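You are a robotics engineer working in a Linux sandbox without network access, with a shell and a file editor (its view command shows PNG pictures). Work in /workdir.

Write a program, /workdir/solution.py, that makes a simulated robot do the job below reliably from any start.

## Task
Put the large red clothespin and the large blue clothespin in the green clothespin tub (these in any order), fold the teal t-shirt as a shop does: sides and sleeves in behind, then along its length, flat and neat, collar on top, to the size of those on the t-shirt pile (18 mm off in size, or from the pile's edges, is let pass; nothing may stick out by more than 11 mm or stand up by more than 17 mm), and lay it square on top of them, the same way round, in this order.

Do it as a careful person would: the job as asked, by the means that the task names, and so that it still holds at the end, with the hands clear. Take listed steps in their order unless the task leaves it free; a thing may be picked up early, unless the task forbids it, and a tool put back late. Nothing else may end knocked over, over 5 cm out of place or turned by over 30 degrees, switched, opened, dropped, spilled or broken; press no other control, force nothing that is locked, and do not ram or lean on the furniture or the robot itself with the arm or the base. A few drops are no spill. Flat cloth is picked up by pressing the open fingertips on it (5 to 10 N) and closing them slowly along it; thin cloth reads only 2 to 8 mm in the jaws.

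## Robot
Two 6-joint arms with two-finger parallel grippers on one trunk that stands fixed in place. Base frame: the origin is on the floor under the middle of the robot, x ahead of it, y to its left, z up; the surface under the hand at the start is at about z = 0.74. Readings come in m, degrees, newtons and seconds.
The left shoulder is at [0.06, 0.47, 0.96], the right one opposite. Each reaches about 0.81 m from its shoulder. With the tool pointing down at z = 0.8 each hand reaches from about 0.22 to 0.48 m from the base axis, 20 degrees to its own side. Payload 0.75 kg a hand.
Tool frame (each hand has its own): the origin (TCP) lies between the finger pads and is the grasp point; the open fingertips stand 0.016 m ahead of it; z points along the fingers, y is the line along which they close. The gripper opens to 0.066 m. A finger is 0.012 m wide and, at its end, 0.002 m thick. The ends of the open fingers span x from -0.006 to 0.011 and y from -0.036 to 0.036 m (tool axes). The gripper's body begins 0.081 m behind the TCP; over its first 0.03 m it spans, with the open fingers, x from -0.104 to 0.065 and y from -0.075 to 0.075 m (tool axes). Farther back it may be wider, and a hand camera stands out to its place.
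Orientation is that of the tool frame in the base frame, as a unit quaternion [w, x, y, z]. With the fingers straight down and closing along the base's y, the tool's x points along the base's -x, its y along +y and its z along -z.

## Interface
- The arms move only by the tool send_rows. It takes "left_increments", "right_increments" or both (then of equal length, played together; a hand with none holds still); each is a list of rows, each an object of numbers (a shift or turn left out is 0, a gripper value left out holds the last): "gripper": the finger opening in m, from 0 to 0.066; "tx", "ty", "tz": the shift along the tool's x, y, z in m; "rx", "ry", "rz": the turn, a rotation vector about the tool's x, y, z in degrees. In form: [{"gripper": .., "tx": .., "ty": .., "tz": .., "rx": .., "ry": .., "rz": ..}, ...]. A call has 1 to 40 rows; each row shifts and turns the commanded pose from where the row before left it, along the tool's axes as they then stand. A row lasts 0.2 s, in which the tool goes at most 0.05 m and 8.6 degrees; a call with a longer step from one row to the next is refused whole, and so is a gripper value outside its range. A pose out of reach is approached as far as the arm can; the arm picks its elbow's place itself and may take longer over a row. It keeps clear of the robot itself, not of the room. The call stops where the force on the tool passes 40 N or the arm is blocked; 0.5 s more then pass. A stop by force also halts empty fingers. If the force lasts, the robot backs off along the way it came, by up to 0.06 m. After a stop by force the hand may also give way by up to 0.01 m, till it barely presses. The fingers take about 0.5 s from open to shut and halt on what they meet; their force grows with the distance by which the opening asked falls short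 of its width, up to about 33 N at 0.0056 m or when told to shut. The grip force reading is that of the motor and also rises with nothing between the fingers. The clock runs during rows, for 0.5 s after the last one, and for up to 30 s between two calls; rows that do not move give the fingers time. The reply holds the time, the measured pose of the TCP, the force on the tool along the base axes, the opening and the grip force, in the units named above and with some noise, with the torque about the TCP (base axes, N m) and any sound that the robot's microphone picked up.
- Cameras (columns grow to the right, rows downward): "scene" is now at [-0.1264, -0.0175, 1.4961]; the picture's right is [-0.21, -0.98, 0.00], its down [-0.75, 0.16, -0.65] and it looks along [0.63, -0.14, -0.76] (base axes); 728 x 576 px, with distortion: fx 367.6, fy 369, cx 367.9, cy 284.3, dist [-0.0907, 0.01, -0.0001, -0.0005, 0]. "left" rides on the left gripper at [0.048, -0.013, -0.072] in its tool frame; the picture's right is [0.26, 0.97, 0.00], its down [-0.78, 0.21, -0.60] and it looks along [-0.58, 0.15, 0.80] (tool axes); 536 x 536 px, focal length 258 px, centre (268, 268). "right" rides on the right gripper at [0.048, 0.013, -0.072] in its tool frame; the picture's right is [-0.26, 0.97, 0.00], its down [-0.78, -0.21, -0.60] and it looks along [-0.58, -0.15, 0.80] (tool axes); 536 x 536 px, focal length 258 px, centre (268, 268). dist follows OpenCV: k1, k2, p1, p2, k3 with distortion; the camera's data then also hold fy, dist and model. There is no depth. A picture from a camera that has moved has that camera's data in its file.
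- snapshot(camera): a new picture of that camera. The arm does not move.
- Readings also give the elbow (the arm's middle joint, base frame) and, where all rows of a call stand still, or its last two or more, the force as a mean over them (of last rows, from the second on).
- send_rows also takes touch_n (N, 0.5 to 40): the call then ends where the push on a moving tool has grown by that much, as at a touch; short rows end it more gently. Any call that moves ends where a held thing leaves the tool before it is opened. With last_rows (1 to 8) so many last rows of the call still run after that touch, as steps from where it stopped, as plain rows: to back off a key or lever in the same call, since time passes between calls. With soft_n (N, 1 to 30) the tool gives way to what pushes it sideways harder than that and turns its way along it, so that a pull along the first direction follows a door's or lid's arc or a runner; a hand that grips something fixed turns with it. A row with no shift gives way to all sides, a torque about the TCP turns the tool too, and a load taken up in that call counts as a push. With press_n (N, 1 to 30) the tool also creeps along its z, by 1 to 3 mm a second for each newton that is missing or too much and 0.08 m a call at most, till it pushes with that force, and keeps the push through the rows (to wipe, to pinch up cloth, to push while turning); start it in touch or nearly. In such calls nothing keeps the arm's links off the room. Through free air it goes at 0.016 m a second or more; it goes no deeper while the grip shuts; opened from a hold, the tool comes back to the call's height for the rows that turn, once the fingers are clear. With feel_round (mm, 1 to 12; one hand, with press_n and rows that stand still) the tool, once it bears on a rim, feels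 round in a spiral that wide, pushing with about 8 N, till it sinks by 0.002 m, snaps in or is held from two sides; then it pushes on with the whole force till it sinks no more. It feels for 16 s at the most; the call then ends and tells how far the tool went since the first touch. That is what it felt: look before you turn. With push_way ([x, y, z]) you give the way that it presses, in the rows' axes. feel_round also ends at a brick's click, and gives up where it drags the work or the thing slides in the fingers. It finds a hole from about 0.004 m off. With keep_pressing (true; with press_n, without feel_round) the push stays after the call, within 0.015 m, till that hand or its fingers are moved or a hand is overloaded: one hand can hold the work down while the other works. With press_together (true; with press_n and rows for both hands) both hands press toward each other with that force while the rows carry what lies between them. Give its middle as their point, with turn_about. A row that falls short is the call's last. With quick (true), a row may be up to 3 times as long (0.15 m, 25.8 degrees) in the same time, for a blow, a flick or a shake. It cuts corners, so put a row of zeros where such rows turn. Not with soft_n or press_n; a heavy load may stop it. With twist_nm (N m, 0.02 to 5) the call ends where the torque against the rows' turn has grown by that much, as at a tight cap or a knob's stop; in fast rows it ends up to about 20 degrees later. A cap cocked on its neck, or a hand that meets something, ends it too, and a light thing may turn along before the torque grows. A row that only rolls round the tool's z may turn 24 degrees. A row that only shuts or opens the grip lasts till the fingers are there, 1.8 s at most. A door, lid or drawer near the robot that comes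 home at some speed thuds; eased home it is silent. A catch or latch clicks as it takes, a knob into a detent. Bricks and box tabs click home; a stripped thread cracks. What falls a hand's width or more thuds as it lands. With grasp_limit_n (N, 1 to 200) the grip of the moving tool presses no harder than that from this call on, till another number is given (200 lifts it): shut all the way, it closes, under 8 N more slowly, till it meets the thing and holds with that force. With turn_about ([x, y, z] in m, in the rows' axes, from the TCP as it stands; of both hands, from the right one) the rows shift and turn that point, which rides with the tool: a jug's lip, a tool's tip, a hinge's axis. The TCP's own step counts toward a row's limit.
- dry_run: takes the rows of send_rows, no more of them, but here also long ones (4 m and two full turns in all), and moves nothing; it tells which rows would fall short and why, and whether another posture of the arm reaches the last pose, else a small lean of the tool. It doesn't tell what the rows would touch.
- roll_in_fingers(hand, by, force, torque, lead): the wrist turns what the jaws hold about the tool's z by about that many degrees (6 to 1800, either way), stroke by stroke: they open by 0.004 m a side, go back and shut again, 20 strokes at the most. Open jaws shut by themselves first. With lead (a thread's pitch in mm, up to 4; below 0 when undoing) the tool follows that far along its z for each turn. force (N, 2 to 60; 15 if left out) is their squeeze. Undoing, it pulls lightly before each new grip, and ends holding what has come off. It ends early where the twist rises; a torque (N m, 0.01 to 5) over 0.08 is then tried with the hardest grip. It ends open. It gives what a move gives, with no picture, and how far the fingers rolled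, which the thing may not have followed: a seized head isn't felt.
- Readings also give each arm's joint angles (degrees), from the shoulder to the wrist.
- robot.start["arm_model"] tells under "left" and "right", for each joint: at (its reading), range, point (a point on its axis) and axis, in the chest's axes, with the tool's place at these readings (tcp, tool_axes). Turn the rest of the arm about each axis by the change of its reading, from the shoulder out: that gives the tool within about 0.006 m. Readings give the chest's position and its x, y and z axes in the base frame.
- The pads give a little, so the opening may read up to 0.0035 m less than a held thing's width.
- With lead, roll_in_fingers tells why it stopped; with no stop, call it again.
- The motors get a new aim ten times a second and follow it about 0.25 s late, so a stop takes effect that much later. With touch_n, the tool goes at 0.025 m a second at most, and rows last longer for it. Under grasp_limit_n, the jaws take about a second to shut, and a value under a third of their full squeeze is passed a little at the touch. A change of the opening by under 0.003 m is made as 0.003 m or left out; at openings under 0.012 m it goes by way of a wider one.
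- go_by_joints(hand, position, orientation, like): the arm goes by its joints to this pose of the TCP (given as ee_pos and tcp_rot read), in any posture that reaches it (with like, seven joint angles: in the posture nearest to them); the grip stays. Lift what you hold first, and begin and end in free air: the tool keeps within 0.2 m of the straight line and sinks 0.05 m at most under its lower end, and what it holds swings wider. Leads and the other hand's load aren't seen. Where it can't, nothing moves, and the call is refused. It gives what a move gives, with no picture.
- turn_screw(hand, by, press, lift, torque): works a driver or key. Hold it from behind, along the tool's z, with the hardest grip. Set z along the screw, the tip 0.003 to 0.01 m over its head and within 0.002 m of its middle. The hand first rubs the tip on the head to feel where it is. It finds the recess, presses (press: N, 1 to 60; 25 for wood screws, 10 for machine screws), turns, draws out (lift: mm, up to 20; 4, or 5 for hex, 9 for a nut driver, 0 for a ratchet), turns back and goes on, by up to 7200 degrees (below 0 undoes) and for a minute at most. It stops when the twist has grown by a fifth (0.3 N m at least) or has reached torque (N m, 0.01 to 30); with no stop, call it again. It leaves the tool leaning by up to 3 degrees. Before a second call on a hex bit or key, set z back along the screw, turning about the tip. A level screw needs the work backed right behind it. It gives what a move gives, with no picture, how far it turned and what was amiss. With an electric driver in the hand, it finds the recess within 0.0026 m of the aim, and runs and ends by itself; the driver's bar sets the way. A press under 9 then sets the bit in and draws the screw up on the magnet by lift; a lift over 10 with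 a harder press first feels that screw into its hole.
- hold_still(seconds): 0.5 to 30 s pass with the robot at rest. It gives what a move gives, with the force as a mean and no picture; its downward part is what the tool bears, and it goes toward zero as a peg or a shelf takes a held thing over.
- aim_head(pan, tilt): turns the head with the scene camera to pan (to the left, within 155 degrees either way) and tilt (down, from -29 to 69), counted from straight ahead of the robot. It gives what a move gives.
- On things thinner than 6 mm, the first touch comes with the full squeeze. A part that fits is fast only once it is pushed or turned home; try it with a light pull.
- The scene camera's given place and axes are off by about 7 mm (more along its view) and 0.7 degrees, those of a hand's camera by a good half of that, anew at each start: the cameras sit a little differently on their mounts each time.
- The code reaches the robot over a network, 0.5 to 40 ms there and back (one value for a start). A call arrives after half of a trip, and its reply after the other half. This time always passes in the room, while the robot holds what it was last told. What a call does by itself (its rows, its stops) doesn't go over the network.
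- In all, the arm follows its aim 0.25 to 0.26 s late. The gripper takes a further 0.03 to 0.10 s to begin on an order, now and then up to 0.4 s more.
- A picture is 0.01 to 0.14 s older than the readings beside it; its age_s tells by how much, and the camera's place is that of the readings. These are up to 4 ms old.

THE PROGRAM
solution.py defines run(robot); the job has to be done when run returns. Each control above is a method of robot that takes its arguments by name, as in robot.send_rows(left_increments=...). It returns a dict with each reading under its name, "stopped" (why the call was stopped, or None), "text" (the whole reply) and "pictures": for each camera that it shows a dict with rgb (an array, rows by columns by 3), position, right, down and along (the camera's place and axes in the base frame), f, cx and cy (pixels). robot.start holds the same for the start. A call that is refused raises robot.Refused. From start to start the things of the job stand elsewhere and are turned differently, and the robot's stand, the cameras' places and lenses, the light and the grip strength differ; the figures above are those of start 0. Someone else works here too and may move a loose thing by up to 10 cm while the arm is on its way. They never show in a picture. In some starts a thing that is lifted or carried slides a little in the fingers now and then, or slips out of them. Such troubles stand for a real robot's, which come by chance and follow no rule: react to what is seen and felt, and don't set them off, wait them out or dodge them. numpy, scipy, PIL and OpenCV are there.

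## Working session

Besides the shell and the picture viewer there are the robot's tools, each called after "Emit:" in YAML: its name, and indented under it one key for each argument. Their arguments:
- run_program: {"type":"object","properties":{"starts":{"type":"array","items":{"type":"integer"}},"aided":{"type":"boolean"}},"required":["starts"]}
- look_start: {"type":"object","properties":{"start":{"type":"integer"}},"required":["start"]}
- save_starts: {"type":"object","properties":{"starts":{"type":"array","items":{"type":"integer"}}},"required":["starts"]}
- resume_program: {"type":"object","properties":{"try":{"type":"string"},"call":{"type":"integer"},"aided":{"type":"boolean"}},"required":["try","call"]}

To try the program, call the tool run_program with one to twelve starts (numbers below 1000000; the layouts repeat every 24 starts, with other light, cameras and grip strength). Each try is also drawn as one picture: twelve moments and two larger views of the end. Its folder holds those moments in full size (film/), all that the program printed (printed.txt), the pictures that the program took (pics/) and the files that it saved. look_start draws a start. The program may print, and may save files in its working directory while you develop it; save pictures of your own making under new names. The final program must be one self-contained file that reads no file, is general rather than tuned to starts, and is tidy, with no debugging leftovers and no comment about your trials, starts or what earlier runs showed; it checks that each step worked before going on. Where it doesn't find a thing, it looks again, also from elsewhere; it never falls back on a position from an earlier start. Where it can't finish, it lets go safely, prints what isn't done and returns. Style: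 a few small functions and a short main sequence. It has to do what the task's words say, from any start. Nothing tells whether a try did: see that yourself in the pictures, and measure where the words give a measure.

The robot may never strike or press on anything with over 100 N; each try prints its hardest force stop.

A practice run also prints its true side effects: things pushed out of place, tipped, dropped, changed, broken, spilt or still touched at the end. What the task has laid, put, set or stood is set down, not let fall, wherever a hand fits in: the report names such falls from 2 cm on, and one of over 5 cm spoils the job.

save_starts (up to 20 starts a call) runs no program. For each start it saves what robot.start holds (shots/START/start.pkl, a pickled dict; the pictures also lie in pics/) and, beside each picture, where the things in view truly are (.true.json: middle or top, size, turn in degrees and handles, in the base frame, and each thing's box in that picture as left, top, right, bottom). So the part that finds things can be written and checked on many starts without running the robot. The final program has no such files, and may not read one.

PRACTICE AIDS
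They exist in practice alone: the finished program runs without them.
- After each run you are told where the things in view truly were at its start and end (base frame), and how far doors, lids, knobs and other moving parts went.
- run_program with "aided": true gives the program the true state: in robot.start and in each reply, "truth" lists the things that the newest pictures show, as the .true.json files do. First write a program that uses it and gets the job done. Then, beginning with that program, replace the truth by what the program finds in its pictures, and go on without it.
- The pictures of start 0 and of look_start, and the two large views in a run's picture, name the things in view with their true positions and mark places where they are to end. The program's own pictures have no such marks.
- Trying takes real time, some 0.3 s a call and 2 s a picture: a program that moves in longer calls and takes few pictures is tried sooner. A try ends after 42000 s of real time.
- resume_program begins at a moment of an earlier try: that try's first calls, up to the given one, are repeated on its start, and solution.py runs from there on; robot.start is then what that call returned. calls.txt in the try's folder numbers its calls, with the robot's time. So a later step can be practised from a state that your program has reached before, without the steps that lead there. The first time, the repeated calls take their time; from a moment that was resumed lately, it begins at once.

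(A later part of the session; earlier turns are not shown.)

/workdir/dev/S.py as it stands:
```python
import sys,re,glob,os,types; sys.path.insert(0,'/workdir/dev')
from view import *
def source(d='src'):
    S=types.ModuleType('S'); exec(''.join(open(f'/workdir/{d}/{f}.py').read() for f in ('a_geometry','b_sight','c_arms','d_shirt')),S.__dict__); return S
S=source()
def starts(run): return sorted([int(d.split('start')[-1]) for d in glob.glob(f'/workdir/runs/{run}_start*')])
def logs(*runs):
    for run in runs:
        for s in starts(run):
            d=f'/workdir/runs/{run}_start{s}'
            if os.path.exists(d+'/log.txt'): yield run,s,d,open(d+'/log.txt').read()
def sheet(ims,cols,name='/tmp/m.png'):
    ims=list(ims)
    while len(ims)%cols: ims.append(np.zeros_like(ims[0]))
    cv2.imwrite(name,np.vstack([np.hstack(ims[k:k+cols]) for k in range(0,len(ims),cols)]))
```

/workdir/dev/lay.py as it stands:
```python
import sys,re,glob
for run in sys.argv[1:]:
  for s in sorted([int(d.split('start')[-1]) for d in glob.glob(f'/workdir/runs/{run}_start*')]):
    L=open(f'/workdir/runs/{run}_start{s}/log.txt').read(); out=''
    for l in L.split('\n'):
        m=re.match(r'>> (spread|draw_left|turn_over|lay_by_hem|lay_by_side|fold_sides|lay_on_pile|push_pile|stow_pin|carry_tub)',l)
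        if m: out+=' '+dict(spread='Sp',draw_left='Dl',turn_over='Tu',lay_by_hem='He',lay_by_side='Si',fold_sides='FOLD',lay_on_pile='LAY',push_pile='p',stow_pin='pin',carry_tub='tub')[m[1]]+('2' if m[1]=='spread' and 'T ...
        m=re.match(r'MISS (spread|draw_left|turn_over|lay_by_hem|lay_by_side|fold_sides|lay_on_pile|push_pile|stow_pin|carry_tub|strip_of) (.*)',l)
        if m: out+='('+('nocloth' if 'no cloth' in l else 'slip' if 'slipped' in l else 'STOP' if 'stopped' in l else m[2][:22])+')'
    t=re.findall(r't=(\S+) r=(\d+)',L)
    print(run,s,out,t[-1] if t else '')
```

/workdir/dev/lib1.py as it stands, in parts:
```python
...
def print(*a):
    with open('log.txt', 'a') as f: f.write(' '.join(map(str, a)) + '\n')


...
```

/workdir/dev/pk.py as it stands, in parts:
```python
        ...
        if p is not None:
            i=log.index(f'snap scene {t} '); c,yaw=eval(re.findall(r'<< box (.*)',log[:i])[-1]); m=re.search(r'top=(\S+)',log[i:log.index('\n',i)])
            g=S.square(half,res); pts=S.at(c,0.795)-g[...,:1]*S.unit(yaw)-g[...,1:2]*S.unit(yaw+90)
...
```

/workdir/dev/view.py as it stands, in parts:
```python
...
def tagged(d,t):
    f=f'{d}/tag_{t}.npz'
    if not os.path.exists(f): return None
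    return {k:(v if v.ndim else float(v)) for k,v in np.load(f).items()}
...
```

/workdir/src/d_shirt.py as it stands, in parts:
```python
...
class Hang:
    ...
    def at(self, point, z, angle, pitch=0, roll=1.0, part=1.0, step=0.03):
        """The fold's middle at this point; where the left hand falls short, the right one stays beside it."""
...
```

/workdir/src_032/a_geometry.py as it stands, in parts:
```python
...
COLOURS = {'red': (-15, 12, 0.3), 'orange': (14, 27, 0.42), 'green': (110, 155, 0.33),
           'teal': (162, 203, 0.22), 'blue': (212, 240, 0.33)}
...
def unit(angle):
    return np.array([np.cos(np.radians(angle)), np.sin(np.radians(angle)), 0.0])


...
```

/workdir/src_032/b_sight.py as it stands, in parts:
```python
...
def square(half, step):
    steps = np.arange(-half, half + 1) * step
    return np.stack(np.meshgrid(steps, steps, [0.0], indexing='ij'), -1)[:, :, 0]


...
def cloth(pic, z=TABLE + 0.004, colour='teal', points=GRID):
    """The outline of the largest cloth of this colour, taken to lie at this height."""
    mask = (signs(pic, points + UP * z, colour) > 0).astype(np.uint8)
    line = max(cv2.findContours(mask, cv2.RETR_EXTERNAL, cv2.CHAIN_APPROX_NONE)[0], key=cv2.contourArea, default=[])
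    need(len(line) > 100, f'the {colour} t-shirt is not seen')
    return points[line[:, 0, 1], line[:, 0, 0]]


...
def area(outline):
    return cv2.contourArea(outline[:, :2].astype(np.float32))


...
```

```bash
cd /workdir; cat > /tmp/s14.py <<'E'
import sys; sys.path.insert(0,'/workdir/dev')
from S import *
for run,s,d,L in logs(*sys.argv[1:]):
    if 'DRAPE 0' not in L: continue
    print(run,s,s%24,re.findall(r'tips_aside (\S+)',L)[-2:],'sides',[int(np.diff(eval(x)).mean()) for x in re.findall(r'edges fold_sides (.*)',L)])
    c0=None
    for m,e in zip(re.finditer(r'DRAPE (\d+) (\{.*\}) (\[.*)',L),re.findall(r'edges drape_evenly (.*)',L)):
        A=eval(m[2]); c,yaw=eval(m[3]); c0=c0 or c; e=np.array(eval(e))
        print('    ',m[1],'skew',int(A['skew']*1000),'shift',round((np.array(c)-c0)@S.unit(yaw+90)*1000),'aside',(e.min()+e.max())//2,'width',np.ptp(e))
    print('    ',*re.findall(r'TOGO.*',L)[:4]); print('    ',*re.findall(r'PACKET end1.*',L))
E
python3 /tmp/s14.py 031 032
```

```text
031 48 0 ['0.011', '-0.004'] sides [189, 192]
     0 skew -6 shift 0 aside 8 width 226
     1 skew 2 shift -3 aside 5 width 224
     TOGO left 20 TOGO right 15 TOGO left 4 TOGO right 2
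     PACKET end1 R [-105 -110 -109 -105 -101] L [ 89  91 103 116 110] near [-117 -119 -122 -124 -120] far [123 121 110 111 115]
031 52 4 ['0.013', '-0.012'] sides [191]
     0 skew -6 shift 0 aside -5 width 226
     TOGO left 5 TOGO right 1 TOGO left 3 TOGO right 1
     PACKET end1 R [ -90  -98 -110 -117 -112] L [100 103 104 107 114] near [-115 -117 -122 -120 -116] far [127 116 105 120 115]
031 54 6 ['-0.007', '0.007'] sides [192]
     0 skew -6 shift 0 aside 0 width 196
     1 skew -6 shift 0 aside 3 width 211
     TOGO left 15 TOGO right 15 TOGO left 4 TOGO right 2
     PACKET end1 R [ -92 -101 -107 -111 -109] L [ 93  96  99 109 106] near [-107 -114 -121 -117 -114] far [114 123 109 121 117]
031 55 7 ['-0.003', '0.006'] sides [196]
     0 skew -6 shift 0 aside 14 width 213
     1 skew 8 shift -5 aside -1 width 210
     TOGO left 20 TOGO right 6 TOGO left 8 TOGO right 4
     PACKET end1 R [-100 -104 -104 -110 -108] L [ 95  94  98 105 103] near [-115 -120 -125 -121 -118] far [108 108 103 118 106]
031 59 11 ['0.013', '-0.006'] sides [196]
     0 skew -6 shift 0 aside 19 width 202
     1 skew 12 shift -8 aside 7 width 224
     2 skew 12 shift -10 aside 4 width 222
     TOGO left 3 TOGO right 14 TOGO left 0 TOGO right 2
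     PACKET end1 R [-103 -107 -109 -112 -112] L [ 80  85  97 112 114] near [-126 -132 -134 -127 -121] far [109 116 106 118 120]
031 60 12 ['0.007', '-0.002'] sides [189, 190, 192]
     0 skew -6 shift 0 aside 11 width 191
     1 skew 5 shift -4 aside 4 width 194
     2 skew 9 shift -5 aside 2 width 198
     3 skew 11 shift -6 aside -2 width 192
     TOGO left 24 TOGO right -7 TOGO left 11 TOGO right -6
     PACKET end1 R [-105 -102  -97  -94  -91] L [ 83  92 100 103  85] near [-121 -127 -133 -130 -126] far [109 119  96 100  94]
031 61 13 ['0.006', '-0.016'] sides [186, 190, 195]
     0 skew -6 shift 0 aside 14 width 223
     1 skew 9 shift -5 aside 3 width 228
     TOGO left 10 TOGO right 4 TOGO left 6 TOGO right 1
     PACKET end1 R [ -99 -101 -102 -108 -111] L [ 95 105 115 120 111] near [-119 -124 -125 -121 -116] far [117 119 103 112 108]
031 65 17 ['-0.008', '0.013'] sides [192]
     0 skew -6 shift 0 aside 12 width 220
     1 skew 6 shift -4 aside 1 width 225
     TOGO left 21 TOGO right 10 TOGO left 9 TOGO right 3
     PACKET end1 R [ -99 -103 -106 -109 -108] L [ 93  97 107 116 118] near [-106 -111 -118 -118 -116] far [119 123 112 128 116]
031 68 20 ['0.008', '-0.005'] sides [187, 189, 199]
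     0 skew -6 shift 0 aside 2 width 216
     1 skew -4 shift 0 aside 0 width 219
     TOGO left 12 TOGO right 21 TOGO left 2 TOGO right 1
     PACKET end1 R [-102 -105 -109 -115  -91] L [ 99 100 102 108 108] near [-120 -122 -128 -127 -123] far [120 118 116 118 118]
031 69 21 ['0.004', '0.002'] sides [179, 182, 188, 194]
     0 skew -6 shift 0 aside 15 width 280
     1 skew 9 shift -5 aside 1 width 280
     TOGO left 20 TOGO right 5 TOGO left 8 TOGO right 1
     PACKET end1 R [-100 -116 -134 -137 -111] L [ 97 130 140 152 135] near [-108 -118 -123 -116 -112] far [109 115 114 110 105]
031 70 22 ['0.01', '-0.011'] sides [190]
     0 skew -6 shift 0 aside 17 width 220
     1 skew 11 shift -6 aside 3 width 218
     TOGO left 5 TOGO right -2 TOGO left 5 TOGO right 0
     PACKET end1 R [ -87  -94 -104 -106  -95] L [111 111 111 107 114] near [-118 -121 -123 -122 -118] far [111 113 101 111  99]
031 71 23 ['0.008', '-0.003'] sides [194]
     0 skew -6 shift 0 aside 10 width 213
     1 skew 4 shift -4 aside 1 width 212
     TOGO left 10 TOGO right 4 TOGO left 4 TOGO right 1
     PACKET end1 R [-101 -105 -105 -105 -100] L [ 87  90  98 101 109] near [-126 -129 -133 -129 -123] far [120 107 100 104 105]
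032 73 1 ['-0.003', '0.008'] sides [192]
     0 skew -6 shift 0 aside 1 width 220
     1 skew -5 shift -1 aside 2 width 222
    
     PACKET end1 R [ -94 -103 -108 -113 -116] L [ 98  98 106 113 109] near [-110 -115 -121 -123 -121] far [127 123 108 122 112]
032 76 4 ['0.015', '-0.016'] sides [198]
     0 skew -6 shift 0 aside 0 width 231
    
     PACKET end1 R [ -92 -101 -107 -115 -109] L [103 102 110 110 118] near [-120 -122 -127 -126 -123] far [119 107 104 110 107]
032 82 10 ['0.0', '0.008'] sides [193]
     0 skew -6 shift 0 aside -7 width 210
     1 skew -13 shift 3 aside 2 width 222
    
     PACKET end1 R [-103 -110 -110 -111 -111] L [ 94 100 103 109 107] near [-114 -117 -122 -122 -121] far [131 119 114 132 125]
032 83 11 ['0.011', '-0.003'] sides [200]
     0 skew -6 shift 0 aside 30 width 220
     1 skew 12 shift -7 aside 17 width 229
     2 skew 12 shift -14 aside 10 width 230
     3 skew 12 shift -17 aside 9 width 234
    
     PACKET end1 R [-119 -114 -112 -113 -110] L [ 87  94 116 124 110] near [-129 -129 -128 -123 -117] far [109 117 111 124 123]
032 87 15 ['0.015', '-0.01'] sides [196]
     0 skew -6 shift 0 aside 15 width 213
     1 skew 9 shift -5 aside 0 width 213
    
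     PACKET end1 R [-102 -107 -105 -107 -103] L [ 94  98 100 105 110] near [-116 -119 -122 -117 -114] far [115 117 110 124 113]
032 91 19 ['0.008', '-0.004'] sides [183, 188, 192]
     0 skew -6 shift 0 aside 2 width 212
     1 skew -4 shift 0 aside -1 width 209
    
     PACKET end1 R [ -88  -93  -99 -108  -91] L [109 106 104 108 109] near [-116 -122 -125 -123 -117] far [120 125 109 122  93]
032 92 20 ['0.008', '-0.006'] sides [193]
     0 skew -6 shift 0 aside -5 width 229
    
     PACKET end1 R [ -93 -116 -119 -128 -118] L [ 85  93 103 108 108] near [-116 -118 -119 -110 -102] far [105 122 116 125 113]
032 93 21 ['0.007', '0.0'] sides [184, 188, 187, 187]
     0 skew -6 shift 0 aside 3 width 238
    
     PACKET end1 R [ -94 -100 -105 -105  -88] L [ 99 104 104 107 105] near [-126 -133 -141 -145 -140] far [105 103  94  93  86]
032 94 22 ['0.008', '-0.013'] sides [196]
     0 skew -6 shift 0 aside 13 width 204
     1 skew 7 shift -4 aside 4 width 202
     2 skew 11 shift -5 aside 7 width 208
     3 skew 12 shift -8 aside 8 width 225
    
     PACKET end1 R [-106 -109 -110 -108 -107] L [ 92 100 121 130 102] near [-122 -128 -132 -125 -119] far [103 121 111 122 122]
032 107 11 ['0.01', '-0.008'] sides [207, 196]
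     0 skew -6 shift 0 aside 18 width 226
     1 skew 12 shift -6 aside -3 width 227
    
     PACKET end1 R [-105 -111 -117 -122 -119] L [ 90  92  96 103 110] near [-131 -134 -137 -133 -132] far [127 113 108 121 115]
032 117 21 ['0.006', '-0.004'] sides [189, 190, 191]
     0 skew -6 shift 0 aside 24 width 258
     1 skew 12 shift -8 aside 11 width 240
     2 skew 12 shift -12 aside 2 width 230
    
     PACKET end1 R [-107 -114 -112 -114 -105] L [ 73  99 102 121 118] near [ -90 -115 -123 -123 -121] far [117 114 117 127 111]
```

```bash
cd /workdir; grep -v '!!\|PILE' runs/032_start93/log.txt | sed -n '/>> take_middle/,/end0/p' | cut -c1-220; grep -v '!!\|PILE' runs/032_start107/log.txt | sed -n '/DRAPE 1/,/end0/p' | cut -c1-220; cat dev/x031.py
```

```text
>> take_middle [-74.045, [0.508, 0.14, 0.0]]
#117 t=257.3 r=1945 l [0.564 0.163 0.79 ] [-154   -4   -9] err=[9 8 3] F=[-12.6, 6.7, 2.2] w=0.061
#117 t=257.3 r=1945 r [0.454 0.119 0.786] [36 40 29] err=[ 3 -1  0] F=[-5.6, -12.0, 3.2] w=0.0599
#118 snap left takemiddleL0 
#119 snap right takemiddleR0 
<< tips_aside 0.007
<< tips_aside 0.0
#120 t=259.2 r=1948 l [0.564 0.163 0.79 ] [-154   -4   -9] err=[8 8 3] F=[-14.0, 7.7, 1.6] w=0.061
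#120 t=259.2 r=1948 r [0.452 0.12  0.788] [35 40 30] err=[1 1 1] F=[-3.5, -9.6, 4.2] w=0.0599
#121 t=261.4 r=1989 l [0.562 0.16  0.764] [-154   -1  -10] err=[18  4 20] F=[-0.9, 1.6, 11.8] w=0.0073
#121 t=261.4 r=1989 r [0.454 0.118 0.761] [35 41 32] err=[ 8  6 15] F=[0.0, -3.1, 8.2] w=0.0075
#122 t=266.6 r=2097 l [0.448 0.014 1.071] [-86  30 -16] err=[ 0  6 -3] F=[-6.8, 10.3, -4.8] w=0.0067
#122 t=266.6 r=2097 r [ 0.476 -0.126  1.068] [115   7  62] err=[-3  2 -1] F=[-8.1, -1.6, -1.0] w=0.0068
#123 t=273.1 r=2238 l [ 0.385 -0.157  0.83 ] [-76  25 -30] err=[15  7 -3] F=[-6.1, 15.8, 2.1] w=0.0062
#123 t=273.1 r=2238 r [ 0.423 -0.29   0.825] [116 -11  58] err=[-1  8 -4] F=[7.4, 1.3, -5.5] w=0.0068
DRAPE 0 {'asides': {'left': 0.058, 'right': -0.047}, 'outs': {'left': 6.839, 'right': 45.569}, 'roll': 22, 'wider': 0.018, 'skew': -0.006} [[0.48, -0.207, 0.0], 18.778]
#124 snap scene drapeevenly0 own=[[0.574, -0.094, 0.79], [0.6, -0.176, 0.796], [0.559, -0.179, 0.795], [0.529, -0.176, 0.798]] neck=[0.599, -0.184, 0.801] open=0.27 top=0.835  [ 0.    -0.013  0.   ]
   edges drape_evenly [[-113, 119], [-116, 122], [-116, 119]]
#125 snap left togoL0 
#126 snap right togoR0 
#127 t=274.8 r=2282 l [ 0.372 -0.164  0.826] [-76  25 -30] err=[16  6 -3] F=[2.7, -5.2, 1.9] w=0.0062
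#127 t=274.8 r=2282 r [ 0.391 -0.301  0.822] [116 -10  58] err=[ 1  8 -3] F=[6.7, 0.4, -4.3] w=0.0069
#128 snap left togoL1 
#129 snap right togoR1 
#130 t=276.0 r=2310 l [ 0.369 -0.166  0.82 ] [-76  25 -30] err=[18  6  1] F=[-1.0, 4.9, 4.1] w=0.0063
#130 t=276.0 r=2310 r [ 0.392 -0.301  0.818] [116 -10  58] err=[-1  7  3] F=[-5.0, 0.0, 4.3] w=0.0069
#131 t=277.7 r=2343 l [ 0.352 -0.146  0.834] [-76  24 -29] err=[ 14   9 -19] F=[6.6, -16.4, -3.6] w=0.0301
#131 t=277.7 r=2343 r [ 0.395 -0.33   0.834] [116 -10  58] err=[-3  8 -7] F=[-1.3, 0.0, -5.2] w=0.0298
#132 t=282.1 r=2355 l [0.327 0.501 0.993] [ 1  1 -1] err=[-3  1 -7] F=[-5.2, -1.5, -1.9] w=0.0301
#132 t=282.1 r=2355 r [ 0.331 -0.498  0.996] [0 0 1] err=[ 1  2 -4] F=[6.1, -1.9, 0.7] w=0.0298
#133 snap scene end0 own=[[0.561, -0.117, 0.793], [0.578, -0.202, 0.796], [0.537, -0.201, 0.795], [0.507, -0.195, 0.799]] neck=[0.577, -0.21, 0.802] open=0.28 top=0.825 [[0.349, -0.149, 0.802], [0.377, -0.328, 0.795], [0
DRAPE 1 {'asides': {'left': 0.05, 'right': -0.05}, 'outs': {'left': 29.0, 'right': 38.0}, 'roll': 22, 'wider': 0.018, 'skew': 0.012} [[0.389, -0.24, 0.0], 22.62]
#111 snap scene drapeevenly1 own=[[0.477, -0.11, 0.797], [0.523, -0.231, 0.79], [0.395, -0.194, 0.787], [0.43, -0.262, 0.798]] neck=[0.475, -0.2, 0.794] open=0.26 top=0.845  [-0.009 -0.004  0.   ]
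   edges drape_evenly [[-114, 103], [-116, 105], [-113, 111]]
#112 snap left togoL0 
#113 snap right togoR0 
#114 t=240.8 r=2136 l [ 0.294 -0.209  0.828] [-73  28 -35] err=[7 0 0] F=[-2.4, 12.1, 3.0] w=0.007
#114 t=240.8 r=2136 r [ 0.323 -0.336  0.829] [118  -8  47] err=[0 6 2] F=[6.0, 0.7, -4.3] w=0.0065
#115 snap left togoL1 
#116 snap right togoR1 
#117 t=242.0 r=2169 l [ 0.294 -0.21   0.821] [-73  28 -35] err=[ 7 -2  4] F=[0.8, -0.9, 1.9] w=0.007
#117 t=242.0 r=2169 r [ 0.323 -0.336  0.823] [119  -8  47] err=[2 7 6] F=[1.1, 1.0, 2.9] w=0.0065
#118 t=253.9 r=2384 l [ 0.28  -0.189  0.834] [-73  27 -34] err=[  7   0 -16] F=[4.6, -18.0, -4.2] w=0.0299
#118 t=253.9 r=2384 r [ 0.322 -0.362  0.847] [118  -8  48] err=[-4  7 -1] F=[-1.9, 0.5, -5.1] w=0.0294
#119 t=258.1 r=2397 l [0.326 0.495 0.997] [ 0  0 -2] err=[-4 -5 -3] F=[-6.0, -1.3, -3.1] w=0.0299
#119 t=258.1 r=2397 r [ 0.327 -0.497  0.995] [ 0 -1  1] err=[-3  3 -5] F=[-0.5, 0.3, -3.9] w=0.0294
#120 snap scene end0 own=[[0.476, -0.113, 0.799], [0.52, -0.237, 0.792], [0.394, -0.196, 0.787], [0.427, -0.265, 0.798]] neck=[0.472, -0.205, 0.794] open=0.28 top=0.823 [[0.246, -0.2, 0.796], [0.311, -0.368, 0.806], [0.5

def experiment():
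    global attempt, leave_fold, edges, check_edges, drape, next_move, to_go, nip, take_middle, SHOULDER_BACK, put_tub_back, horizon_tilt, done
    _edges, _leave, _attempt, _drape, _next, _to_go, _nip, _take, _hor, _done = edges, leave_fold, attempt, drape, next_move, to_go, nip, take_middle, horizon_tilt, done
    DEV.round = DEV.drape = -1; DEV.moves = 0
    SHOULDER_BACK = 0.003 if DEV.layout in (20, 22, 4, 7, 21, 12) else 0.018; log('VARIANT', SHOULDER_BACK)
    def edges(*a):
        e = _edges(*a); log('   edges', sys._getframe(1).f_code.co_name, (e * 1000).astype(int).tolist()); return e
    def packet(arms, pile, tag):
        o = cloth(arms.look('scene', tag), PILE_TOP + 0.014)
        e = _edges(o, pile[0], pile[1], (-0.1, -0.05, 0, 0.05, 0.085)); f = _edges(o, pile[0], pile[1] - 90, (-0.08, -0.055, 0, 0.055, 0.08))
        log('PACKET', tag, 'R', (e[:, 0] * 1000).astype(int), 'L', (e[:, 1] * 1000).astype(int), 'near', (f[:, 0] * 1000).astype(int), 'far', (f[:, 1] * 1000).astype(int))
    def hands(arms, tag):
        log('HANDS', tag, {h: [np.round(arms.aim[h], 4).tolist(), np.round(arms.pose(h), 4).tolist(), arms.width(h)] for h in HANDS})
    def to_go(arms, hand, *pile):
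        r = _to_go(arms, hand, *pile); log('TOGO', hand, round(r * 1000)); return r
    def horizon_tilt(pic):
        r = _hor(pic); log('HORIZON', r); return r
    def drape(arms, hang, pile):
        DEV.drape += 1
        if DEV.drape == 0: arms.look('scene', 'hang'); arms.look('left', 'hangL'); arms.look('right', 'hangR')
        _drape(arms, hang, pile); log('DRAPE', DEV.drape, brief(hang), brief(pile)); hands(arms, f'd{DEV.drape}')
    def leave_fold(arms):
        pile = sys._getframe(1).f_locals['pile']
        packet(arms, pile, 'pulled'); hands(arms, 'pulled'); _leave(arms); packet(arms, pile, 'end0')
    def check_edges(arms, *pile):
        packet(arms, pile, 'end1')
    def next_move(*a):
        DEV.moves += 1; need(DEV.moves < 8, 'move cap'); return _next(*a)
    def marks(arms):
        arms.look(); return np.array(DEV.truth['own_corners'] + [DEV.truth['neck']])
    def nip(arms, poses, opening, least, slant=0.0):
        if not slant: return _nip(arms, poses, opening, least)
        a = marks(arms); u = unit(STRIP_ANGLE); ys = [rot(p).apply([0, 1, 0]) for p in poses.values()]; ys = [y * np.sign(y @ u) for y in ys]
        try: _nip(arms, poses, opening, least, slant)
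        finally: log('NIP pitch', np.degrees([y[2] for y in ys]).round(1), 'dir', [round(heading(y)) for y in ys], 'w', [arms.width(h) for h in HANDS], 'H2 H1 S1 S2 N', ((marks(arms) - a) @ u * 1000).astype(int))
    def take_middle(arms, angle, middle):
        if DEV.layout in (0, 12, 23):
            hover(arms, across_middle(angle, middle, 2.5), BITE); tilt = horizon_tilt(arms.look('right')); v = unit(angle + 90)
            for pr, pl in ((4, 0), (-1, 3), (6.5, -3), (1.5, 6), (9, -6)):
                poses = across_middle(angle, middle, pr - tilt)
                poses['left'] = straddling('left', tips(poses['left']) + v * 0.004, angle, 38, pl, (1, 12, 3))
                poses = hover(arms, poses, BITE)
                with suppress(Miss): nip(arms, poses, BITE, 0, 0.65)
                arms.play(leg(pressed(poses, BITE, 0.009, 0.65), BITE, rows=4), leg(sunk(poses, BITE, -0.03)))
        _take(arms, angle, middle)
    def done(arms, what, tries, step, *args):
        return True if 'back' in what else _done(arms, what, 1 if step.__name__ == 'fold_onto_pile' else tries, step, *args)
```

```bash
cd /workdir; for d in runs/031_start*; do echo $d; grep -h 'PACKET' $d/log.txt | sed 's/R \[.*near/near/'; done; COLS=6 python3 dev/view.py 031 all pulled 0.2 0.6 -0.45 0.0 0.0014 0.8
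```

```text
runs/031_start48
PACKET pulled near [  2  13 -59 -44 -93] far [123 121 110 115 117]
PACKET end0 near [-109 -111 -118 -118 -117] far [123 121 110 115 117]
PACKET end1 near [-117 -119 -122 -124 -120] far [123 121 110 111 115]
runs/031_start52
PACKET pulled near [ 21  27 -39 -22 -70] far [129 118 105 120 119]
PACKET end0 near [-106 -111 -116 -110 -108] far [129 118 105 120 119]
PACKET end1 near [-115 -117 -122 -120 -116] far [127 116 105 120 115]
runs/031_start54
PACKET pulled near [ 24  29 -38 -90 -86] far [114 127 112 123 104]
PACKET end0 near [ -99 -105 -112 -109 -106] far [114 127 112 123 104]
PACKET end1 near [-107 -114 -121 -117 -114] far [114 123 109 121 117]
runs/031_start55
PACKET pulled near [ 40  48 -91 -92 -85] far [108 114 111 120 115]
PACKET end0 near [-104 -109 -117 -113 -110] far [108 116 111 119 115]
PACKET end1 near [-115 -120 -125 -121 -118] far [108 108 103 118 106]
runs/031_start59
PACKET pulled near [ -1  21 -49 -30 -92] far [109 116 106 118 122]
PACKET end0 near [-106 -114 -122 -119 -116] far [109 117 106 118 122]
PACKET end1 near [-126 -132 -134 -127 -121] far [109 116 106 118 120]
runs/031_start60
PACKET pulled near [ 24  30 -34  -9 -70] far [109 120 100 106  96]
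PACKET end0 near [-104 -112 -120 -119 -115] far [114 120 100 109  98]
PACKET end1 near [-121 -127 -133 -130 -126] far [109 119  96 100  94]
runs/031_start61
PACKET pulled near [ 45  54 -91 -88 -93] far [118 118 105 113 110]
PACKET end0 near [-112 -116 -118 -113 -110] far [117 118 105 113 110]
PACKET end1 near [-119 -124 -125 -121 -116] far [117 119 103 112 108]
runs/031_start65
PACKET pulled near [ 36  48 -89 -88 -82] far [118 123 114 133 126]
PACKET end0 near [-100 -104 -112 -110 -108] far [118 123 113 129 124]
PACKET end1 near [-106 -111 -118 -118 -116] far [119 123 112 128 116]
runs/031_start68
PACKET pulled near [ 13  32 -93 -92 -92] far [120 118 116 118 118]
PACKET end0 near [-110 -115 -120 -117 -113] far [120 118 117 119 118]
PACKET end1 near [-120 -122 -128 -127 -123] far [120 118 116 118 118]
runs/031_start69
PACKET pulled near [  39   43  -99 -101  -94] far [109 115 115 110 105]
PACKET end0 near [-116 -119 -119 -113 -108] far [109 115 114 110 107]
PACKET end1 near [-108 -118 -123 -116 -112] far [109 115 114 110 105]
runs/031_start70
PACKET pulled near [ 34  40 -91 -91 -87] far [115 117 103 119 108]
PACKET end0 near [-108 -113 -116 -111 -110] far [117 118 104 119 108]
PACKET end1 near [-118 -121 -123 -122 -118] far [111 113 101 111  99]
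runs/031_start71
PACKET pulled near [ 17  22 -45 -29 -92] far [124 107 100 105 106]
PACKET end0 near [-109 -117 -125 -121 -114] far [124 107 100 106 106]
PACKET end1 near [-126 -129 -133 -129 -123] far [120 107 100 104 105]
```

```bash
cd /workdir; for r in 029 031 032; do for d in runs/${r}_start*; do echo $d $(grep -o '^#[0-9]* t=[0-9.]* r=[0-9]*' $d/log.txt | tail -1) $(stat -c %y $d/log.txt | cut -c1-19) $(stat -c %y $d/solution.py | cut -c12-19); done; done; python3 dev/lay.py 029 030 031 032
```

```text
runs/029_start26 #154 t=336.1 r=3779 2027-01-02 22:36:13 21:33:09
runs/029_start31 #215 t=473.0 r=6081 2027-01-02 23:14:55 21:33:28
runs/029_start32 #149 t=321.0 r=3835 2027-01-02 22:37:30 21:33:28
runs/029_start33 #152 t=348.0 r=4229 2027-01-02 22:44:04 21:33:28
runs/029_start35 #151 t=343.6 r=4901 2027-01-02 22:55:15 21:33:27
runs/029_start36 #137 t=294.4 r=3203 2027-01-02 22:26:37 21:33:08
runs/029_start41 #139 t=314.5 r=4121 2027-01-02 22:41:55 21:33:09
runs/029_start42 #153 t=344.0 r=4312 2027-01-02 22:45:05 21:33:08
runs/029_start44 #146 t=317.7 r=4003 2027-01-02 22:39:55 21:33:07
runs/029_start45 #172 t=400.6 r=5016 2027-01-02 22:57:10 21:33:27
runs/029_start46 #147 t=330.9 r=4027 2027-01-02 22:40:20 21:33:09
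runs/029_start6 #174 t=391.0 r=5042 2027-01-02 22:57:36 21:33:28
runs/031_start48 #127 t=260.4 r=3420 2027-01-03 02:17:38 01:20:35
runs/031_start52 #118 t=245.4 r=2908 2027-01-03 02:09:06 01:20:35
runs/031_start54 #132 t=273.1 r=3211 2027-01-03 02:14:08 01:20:35
runs/031_start55 #133 t=271.1 r=3483 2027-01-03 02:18:55 01:20:48
runs/031_start59 #126 t=265.0 r=3806 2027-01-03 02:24:23 01:20:54
runs/031_start60 #162 t=323.9 r=4494 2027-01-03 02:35:49 01:20:53
runs/031_start61 #126 t=269.4 r=3711 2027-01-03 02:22:26 01:20:32
runs/031_start65 #121 t=251.4 r=2858 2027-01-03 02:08:29 01:20:47
runs/031_start68 #137 t=291.9 r=3888 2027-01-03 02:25:44 01:20:53
runs/031_start69 #149 t=337.8 r=4349 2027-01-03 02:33:00 01:20:29
runs/031_start70 #123 t=266.5 r=3444 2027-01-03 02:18:22 01:20:55
runs/031_start71 #149 t=276.7 r=3762 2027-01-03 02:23:18 01:20:34
runs/032_start107 #170 t=350.4 r=2790 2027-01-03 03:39:32 02:52:59
runs/032_start117 #185 t=374.9 r=3009 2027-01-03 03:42:58 02:52:47
runs/032_start73 #169 t=324.8 r=2565 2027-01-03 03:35:51 02:53:03
runs/032_start75 #118 t=233.9 r=2367 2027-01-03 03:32:32 02:53:03
runs/032_start76 #158 t=306.9 r=2236 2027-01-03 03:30:04 02:52:47
runs/032_start82 #162 t=321.9 r=2485 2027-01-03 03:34:31 02:53:03
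runs/032_start83 #167 t=331.0 r=2666 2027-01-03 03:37:15 02:52:48
runs/032_start87 #164 t=319.9 r=2447 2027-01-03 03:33:35 02:52:47
runs/032_start91 #181 t=355.7 r=2728 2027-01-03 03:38:35 02:53:04
runs/032_start92 #170 t=322.3 r=2332 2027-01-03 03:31:38 02:52:45
runs/032_start93 #183 t=373.1 r=2840 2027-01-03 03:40:09 02:52:48
runs/032_start94 #172 t=346.0 r=2804 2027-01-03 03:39:46 02:52:59
029 6  pin pin tub Sp He Si- Si Si FOLD p p p LAY p p p tub ('391.0', '5042')
029 26  pin pin tub Sp He Si- FOLD p p p LAY p p p tub ('336.1', '3779')
029 31  pin pin tub Sp Tu Tu Tu Tu Sp He Si- FOLD p p p LAY p p p tub ('473.0', '6081')
029 32  pin pin tub Sp He Si- FOLD p p p LAY p p tub ('321.0', '3835')
029 33  pin pin tub Sp He Si- FOLD p p p LAY p p p tub ('348.0', '4229')
029 35  pin pin tub Sp He Si- FOLD p p LAY p p tub ('343.6', '4901')
029 36  pin pin tub Sp He Si- FOLD p p LAY p p tub ('294.4', '3203')
029 41  pin pin tub Sp He Si- FOLD p p LAY p p tub ('314.5', '4121')
029 42  pin pin tub Sp He Si- FOLD p p p LAY p p p tub ('344.0', '4312')
029 44  pin pin tub Sp He Si- FOLD p p LAY p p tub ('317.7', '4003')
029 45  pin pin tub Sp He Si- Si Si FOLD p p p LAY p p tub ('400.6', '5016')
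029 46  pin pin tub Sp He Si- FOLD p p p LAY p p p tub ('330.9', '4027')
030 0  pin pin tub Sp He Si- Si Si Si Sp Tu tub ('271.5', '3996')
030 4  pin pin tub Sp He Si- FOLD p p LAY p p tub ('324.2', '4922')
030 6  pin pin tub Sp He Si- Si Si FOLD p p LAY p p tub ('369.2', '5540')
030 7  pin pin tub Sp He Si- FOLD p p p LAY p p p tub ('329.4', '4137')
030 13  pin pin tub Sp He Si- FOLD p LAY p tub ('279.4', '3506')
030 17  pin pin tub Sp He Si- FOLD p p LAY p p tub ('307.6', '4116')
030 20  pin pin tub Sp He Si- FOLD p p LAY p p tub ('322.2', '4144')
030 22  pin pin tub Sp He Si- FOLD p p LAY p p p tub ('325.0', '4599')
030 35  pin pin tub Sp He Si- FOLD p p LAY p p tub ('318.4', '4534')
030 44  pin pin tub Sp He Si- FOLD p p LAY p p tub ('336.6', '5173')
030 45  pin pin tub Sp He Si- Si Si FOLD p p p LAY p p tub ('388.9', '5581')
030 46  pin pin tub Sp He Si- FOLD p p p LAY p p p tub ('326.4', '4402')
031 48  pin pin tub Sp He Si- FOLD p p LAY ('260.4', '3420')
031 52  pin pin tub Sp He Si- FOLD p p LAY ('245.4', '2908')
031 54  pin pin tub Sp He Si- FOLD p p p LAY ('273.1', '3211')
031 55  pin pin tub Sp He Si- FOLD p p p LAY ('271.1', '3483')
031 59  pin pin tub Sp He Si- FOLD p p LAY ('265.0', '3806')
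031 60  pin pin tub Sp He Si- FOLD p p LAY ('323.9', '4494')
031 61  pin pin tub Sp He Si- FOLD p LAY ('269.4', '3711')
031 65  pin pin tub Sp He Si- FOLD p p LAY ('251.4', '2858')
031 68  pin pin tub Sp He Si- FOLD p p LAY ('291.9', '3888')
031 69  pin pin tub Sp He Si- FOLD p p p LAY ('337.8', '4349')
031 70  pin pin tub Sp He Si- FOLD p p LAY ('266.5', '3444')
031 71  pin pin tub Sp He Si- FOLD p p LAY ('276.7', '3762')
032 73  pin pin tub Sp He Si- FOLD p p LAY ('324.8', '2565')
032 75  pin pin tub Sp Tu Tu Tu Tu Sp He ('233.9', '2367')
032 76  pin pin tub Sp He Si- FOLD p p LAY ('306.9', '2236')
032 82  pin pin tub Sp He Si- FOLD p p LAY ('321.9', '2485')
032 83  pin pin tub Sp He Si- FOLD p p LAY ('331.0', '2666')
032 87  pin pin tub Sp He Si- FOLD p p LAY ('319.9', '2447')
032 91  pin pin tub Sp He Si- FOLD p p p LAY ('355.7', '2728')
032 92  pin pin tub Sp He Si- FOLD p p LAY ('322.3', '2332')
032 93  pin pin tub Sp He Si- FOLD p p p LAY ('373.1', '2840')
032 94  pin pin tub Sp He Si- FOLD p p p LAY ('346.0', '2804')
032 107  pin pin tub Sp He Si- FOLD p p LAY ('350.4', '2790')
032 117  pin pin tub Sp He Si- FOLD p p LAY ('374.9', '3009')
```

```bash
cd /workdir; COLS=4 python3 dev/view.py 032 75 layout0,layout1,layout2,layout3,layout4,layout5,layout6,layout7 0.15 0.9 -0.45 0.45 0.002; grep -n 'hem_angle\|>> \(spread\|turn\|lay_by\|pinch\)\|MISS' runs/032_start75/log.txt | cut -c1-200
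```

```text
71:<< hem_angle [-15, 0.027]
72:>> spread ['S', 'pic', '[..]']
73:>> pinch ['pic', {'left': [0.319, -0.039, 0.0]}, {'left': -20.879}]
81:>> pinch ['pic', {'right': [0.446, -0.029, 0.0]}]
94:<< hem_angle [-153, 0.014]
95:>> turn_over ['S', 'pic', '[..]']
96:>> pinch ['pic', {'left': [0.286, 0.213, 0.0], 'right': [0.498, -0.101, 0.0]}]
113:<< hem_angle [0, 0.016]
114:>> turn_over ['S', 'pic', '[..]']
115:>> pinch ['pic', {'left': [0.29, 0.209, 0.0], 'right': [0.532, -0.11, 0.0]}]
132:<< hem_angle [-141, 0.019]
133:>> turn_over ['S', 'pic', '[..]']
134:>> pinch ['pic', {'left': [0.302, 0.225, 0.0], 'right': [0.564, -0.094, 0.0]}]
151:<< hem_angle [-177, 0.013]
152:>> turn_over ['S', 'pic', '[..]']
153:>> pinch ['pic', {'left': [0.305, 0.218, 0.0], 'right': [0.556, -0.038, 0.0]}]
170:<< hem_angle [-240, 0.015]
171:>> spread ['S', 'pic', '[..]']
172:>> pinch ['pic', {'left': [0.316, 0.194, 0.0]}, {'left': 5.046}]
180:>> pinch ['pic', {'right': [0.444, -0.06, 0.0]}]
191:>> pinch ['pic', {'left': [0.462, 0.072, 0.0]}]
204:<< hem_angle [-174, 0.002]
205:>> lay_by_hem ['S', 'pic', '[..]', -174]
206:>> pinch ['pic', {'left': [0.566, 0.186, 0.0], 'right': [0.593, -0.125, 0.0]}]
```

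View /tmp/m.png

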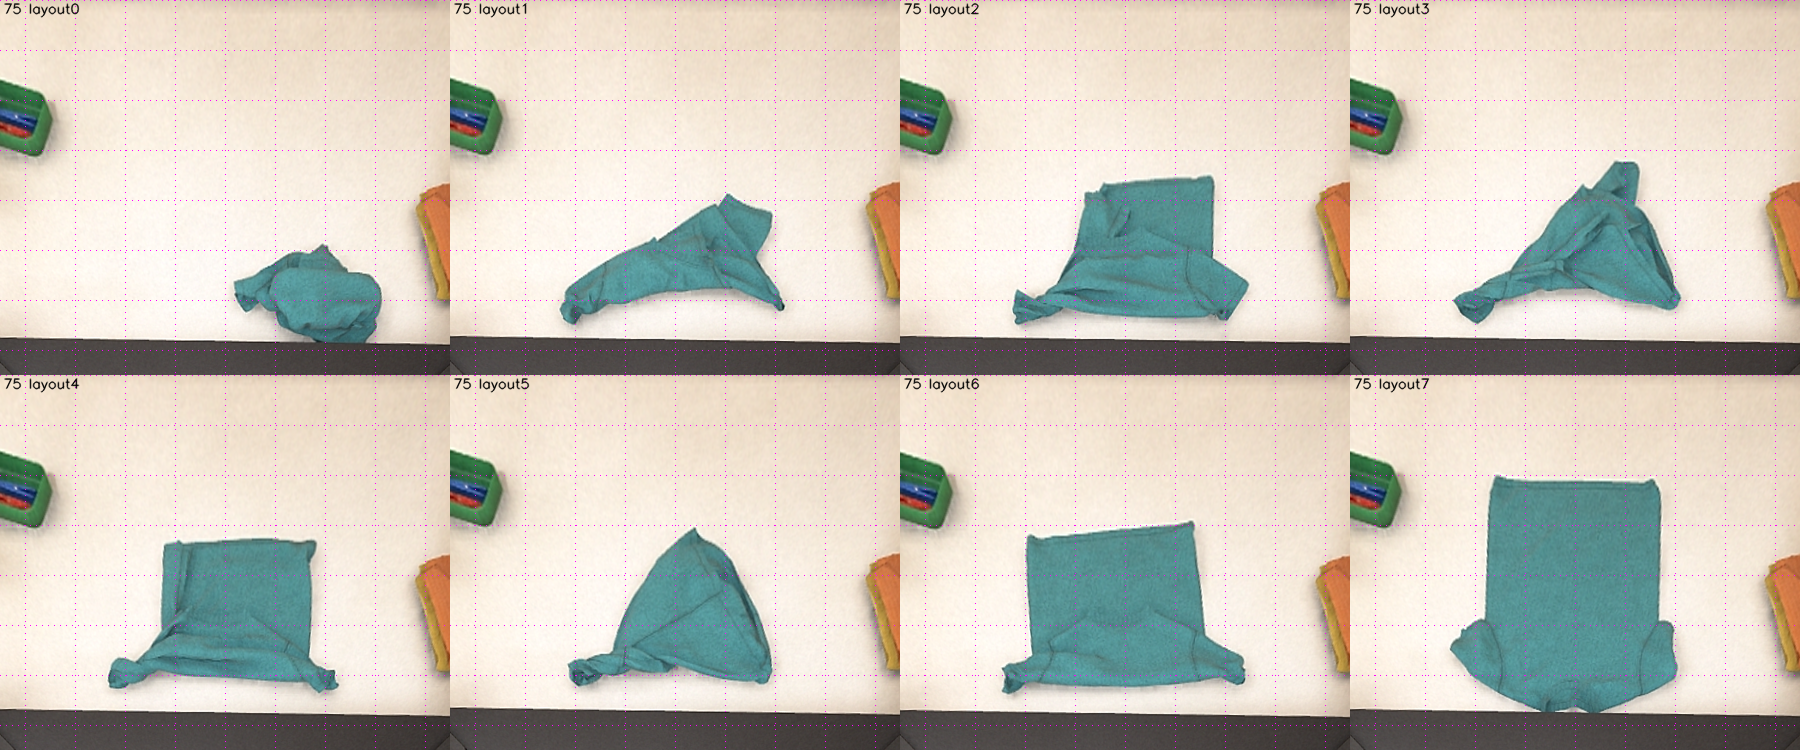

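```bash
cd /workdir; python3 dev/lay.py 020 021 022 023 024 025 026 027 028 | grep Tu | cut -c1-200
```

```text
023 1  pin pin tub Sp Sp He Sp He Sp(nocloth) Sp(nocloth) Sp He(nocloth) He(nocloth) He(nocloth) Sp Tu(nocloth) Tu(nocloth) He(STOP) He(nocloth) ('422.9', '3865')
023 3  pin pin tub Sp Sp He Sp Tu FOLD p LAY p p tub(the tub is not where i) tub(the tub is not where i) tub ('411.2', '2983')
023 5  pin pin tub Sp Tu Sp Tu He Si- FOLD p p LAY p p p tub ('322.4', '2964')
023 6  pin pin tub(the tub is not where i) tub Sp Sp Tu He(STOP) He Si- Si Tu Tu He Si- Si FOLD p p LAY p(STOP) ('405.8', '3383')
023 7  pin pin tub Sp Sp Tu He Si- FOLD(the sides are not fold) ('177.0', '1482')
023 10  pin pin tub Sp Tu Sp Tu(nocloth) Tu Si Si FOLD p LAY p p p tub ('348.0', '3100')
023 17  pin pin tub Sp Tu Sp Tu Sp Tu(STOP) Tu(STOP) Tu He Si- FOLD p p LAY p p p tub ('430.2', '3627')
024 6  pin pin tub Sp He Si- Si Tu Tu He Si- Si Si Tu Tu He Si- Tu Tu(nocloth) ('394.1', '2608')
026 0  pin pin tub Sp He Si- FOLD(nocloth) Tu Si Tu Tu Si Si Si Tu Tu He Tu(nocloth) He Tu Tu(nocloth) Tu Sp2 ('532.5', '5384')
026 1  pin pin tub Sp He Si- FOLD(nocloth) Tu Tu Tu(nocloth) Sp2 Tu(STOP) Tu(STOP) Tu(STOP) Sp2 Tu He Si- Si FOLD p p LAY p p tub ('628.9', '6251')
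026 4  pin pin tub Sp He Si- FOLD(nocloth) Tu(STOP) Tu Tu Sp2 Tu(STOP) Tu Tu Sp2 Tu(STOP) Tu(STOP) Tu(STOP) Sp2 Tu(STOP) Tu(STOP) Tu(STOP) Sp2(STOP) ('632.0', '6678')
026 5  pin pin tub Sp He Si- FOLD(nocloth) Tu(nocloth) Tu(nocloth) Tu(nocloth) Sp2 Tu(STOP) Tu(STOP) Tu He Si- Si FOLD p p LAY p p tub ('688.4', '6815')
026 7  pin pin tub Sp He Si- Si Si FOLD(nocloth) Tu(nocloth) Tu Tu Si Si Si Sp2(nocloth) Sp2(nocloth) Sp2 Tu Si(nocloth) Si Si Sp2 Tu(STOP) Tu ('701.4', '7015')
026 15  pin pin tub Sp He Si- FOLD(nocloth) Tu Tu Tu(nocloth) Sp2 Tu(STOP) Tu He Si- Si FOLD p p LAY p p tub ('692.5', '6714')
026 16  pin pin tub Sp He Si- FOLD(the sides are not fold)(the sides are not fold) Tu Tu(STOP) Tu(STOP) Sp2 Tu He Si- FOLD p p LAY p p tub ('605.4', '6043')
026 17  pin pin tub Sp Sp2 Sp2(STOP) Sp2 Sp2 Tu He Si- Si Si Sp2 Tu Si Tu Tu He Si- Si Si Sp2 Tu Tu He Si- Si FOLD(the sides are not fold)(the sides are not fold) ('851.6', '8175')
026 23  pin pin tub Sp He Si- FOLD(nocloth) Tu Tu Tu(nocloth) Sp2 Tu(STOP) Tu Si(nocloth) Si(nocloth) Si(nocloth) Sp2 Tu(STOP) Tu He Si- FOLD p p LAY p p tub ('739.0', '6623')
027 20  pin pin tub Sp He Si-(slip) Sp Tu He Si- Si Si Si Sp Tu Si(the hands would meet) Si(STOP) Si(STOP) Si(the hands would meet) Si(the hands would meet) Si(STOP) Si(STOP) Si(STOP) Sp Tu He Si- Si 
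028 3  pin pin tub Sp He Si- FOLD p p LAY(forced redo) p p Sp Tu Tu Tu Tu He Si- Si Tu tub ('590.8', '7524')
028 4  pin pin tub Sp He Si- FOLD p p LAY(forced redo) p p p p p Sp Tu Si Tu Tu He Si- Si FOLD p p LAY p p p tub ('743.8', '8332')
028 5  pin pin tub Sp He Si- FOLD p p LAY(forced redo) p p Sp Tu FOLD p p LAY p p tub ('636.7', '7917')
028 6  pin pin tub Sp He Si-(STOP) Si- FOLD p p p p p LAY(forced redo) p p p Sp Tu Tu(STOP) Tu Sp Tu Tu Tu tub ('675.5', '8297')
028 7  pin pin tub Sp He Si- FOLD p(STOP) Sp Tu He Si- Si Tu Tu He Si- tub ('384.7', '4435')
028 10  pin pin tub Sp He Si- FOLD p p LAY(forced redo) p p Sp(nocloth) Sp Tu He Si- Si FOLD p p LAY p p tub(the grip is empty) tub ('689.2', '8054')
028 15  pin pin tub Sp(STOP) Sp Tu Tu Tu(nocloth) Sp Tu Sp Tu Tu Si- Si Si Si tub ('434.2', '5713')
028 16  pin pin tub Sp He Si- FOLD p p LAY(STOP) p p Sp Tu Tu Tu Tu Sp(STOP) Tu Tu tub ('494.8', '6323')
028 17  pin pin tub Sp He Si- FOLD p p LAY(forced redo) p p Sp(nocloth) Sp Tu He Si- Si FOLD p p LAY p p tub ('710.6', '8378')
028 23  pin pin tub Sp He Si- FOLD p p LAY(forced redo) p p Sp Tu He Si- Si FOLD p p LAY p p tub(the grip is empty) tub ('677.4', '7805')
```

```bash
cd /workdir; cat > /tmp/sd2.py <<'E'
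import sys; sys.path.insert(0,'/workdir/dev')
from S import *
S.COLOURS['pile']=(5,65,0.45)
D=[]
for run,s,d,L in logs('032'):
  for n in (0,1,3):
    a=tagged(d,f'side{n}')
    if a is None: continue
    i=L.index('snap scene end1 '); c,yaw=eval(re.findall(r'<< box (.*)',L[:i])[-1])
    top=float(re.search(rf'snap scene end{n} .*top=(\S+)',L)[1])
    cells=S.square(250,0.001)[130:330]
    pts=S.at(c,0)+cells[...,:1]*S.UP+cells[...,1:2]*S.unit(yaw)
    try: T,Y=(S.cloth(a,0.8,col,p) for col,p in (('teal',pts),('pile',pts[:110])))
    except S.Miss: continue
    F=lambda o:np.c_[(o-S.at(c,0))@S.unit(yaw),o[:,2]]
    D.append((s,n,top,F(T),F(Y)))
for bias in (0,1,2,3,4):
  for mode in ('bottom','pca'):
    R=[]
    for s,n,top,T,Y in D:
        if S.area(Y)<0.014: continue
        M=cv2.moments(np.float32(Y*1000)); cen=np.array([M['m10'],M['m01']])/M['m00']/1000
        if mode=='bottom':
            k=(abs(Y[:,0]-cen[0])<0.1)&(Y[:,1]<cen[1]); tilt,z0=np.polyfit(Y[k,0]-cen[0],Y[k,1],1)
        else: tilt,z0=M['mu11']/M['mu20'],cen[1]
        tilt+=np.radians(bias)
        R.append((top,(T[:,1]-(T[:,0]-cen[0])*tilt).max(),z0,s,n,S.area(Y),np.degrees(tilt)))
    R=np.array(R); A=np.c_[R[:,2],np.ones(len(R))]; w=np.linalg.lstsq(A,R[:,0]-R[:,1],rcond=None)[0]; e=A@w+R[:,1]-R[:,0]
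    print(bias,mode,w.round(4),e.std().round(4))
    if bias==2 and mode=='bottom':
        for r,x in zip(R,e): print('   ',int(r[3]),int(r[4]),r[0],round(r[0]+x,3),'area',r[5].round(4),'z0',r[2].round(3),'tilt',r[6].round(1))
E
python3 /tmp/sd2.py
```

```text
0 bottom [-0.7248  0.721 ] 0.0035
0 pca [-0.8008  0.7391] 0.0036
1 bottom [-0.7082  0.7229] 0.0035
1 pca [-0.7822  0.741 ] 0.0034
2 bottom [-0.7084  0.7228] 0.0036
    73 0 0.816 0.809 area 0.0191 z0 -0.098 tilt 0.2
    73 1 0.81 0.805 area 0.0186 z0 -0.1 tilt -0.7
    73 3 0.827 0.819 area 0.0145 z0 -0.103 tilt -1.6
    76 0 0.82 0.823 area 0.0196 z0 -0.077 tilt 4.2
    76 1 0.815 0.815 area 0.0203 z0 -0.081 tilt 2.9
    82 0 0.818 0.817 area 0.0197 z0 -0.105 tilt -2.1
    82 1 0.818 0.818 area 0.0192 z0 -0.106 tilt -2.1
    83 0 0.816 0.821 area 0.0205 z0 -0.108 tilt -0.8
    83 1 0.814 0.817 area 0.0207 z0 -0.11 tilt -0.6
    87 0 0.823 0.821 area 0.0212 z0 -0.097 tilt -1.1
    87 1 0.817 0.816 area 0.021 z0 -0.097 tilt -0.9
    91 0 0.817 0.817 area 0.0198 z0 -0.079 tilt 5.0
    91 1 0.812 0.813 area 0.0199 z0 -0.082 tilt 4.1
    91 3 0.829 0.826 area 0.0144 z0 -0.087 tilt -0.3
    94 0 0.82 0.819 area 0.0214 z0 -0.088 tilt 2.6
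    94 1 0.812 0.815 area 0.0211 z0 -0.092 tilt 1.5
    94 3 0.813 0.813 area 0.0214 z0 -0.088 tilt 2.9
    107 0 0.823 0.82 area 0.0209 z0 -0.111 tilt -4.6
    107 1 0.812 0.815 area 0.021 z0 -0.114 tilt -3.6
    107 3 0.811 0.814 area 0.0212 z0 -0.113 tilt -4.0
    117 0 0.834 0.839 area 0.0191 z0 -0.092 tilt 2.8
    117 1 0.843 0.848 area 0.0185 z0 -0.095 tilt 2.2
2 pca [-0.7681  0.7424] 0.0034
3 bottom [-0.7089  0.7224] 0.0037
3 pca [-0.7646  0.7426] 0.0032
4 bottom [-0.7197  0.7206] 0.0038
4 pca [-0.7708  0.7419] 0.0031
```

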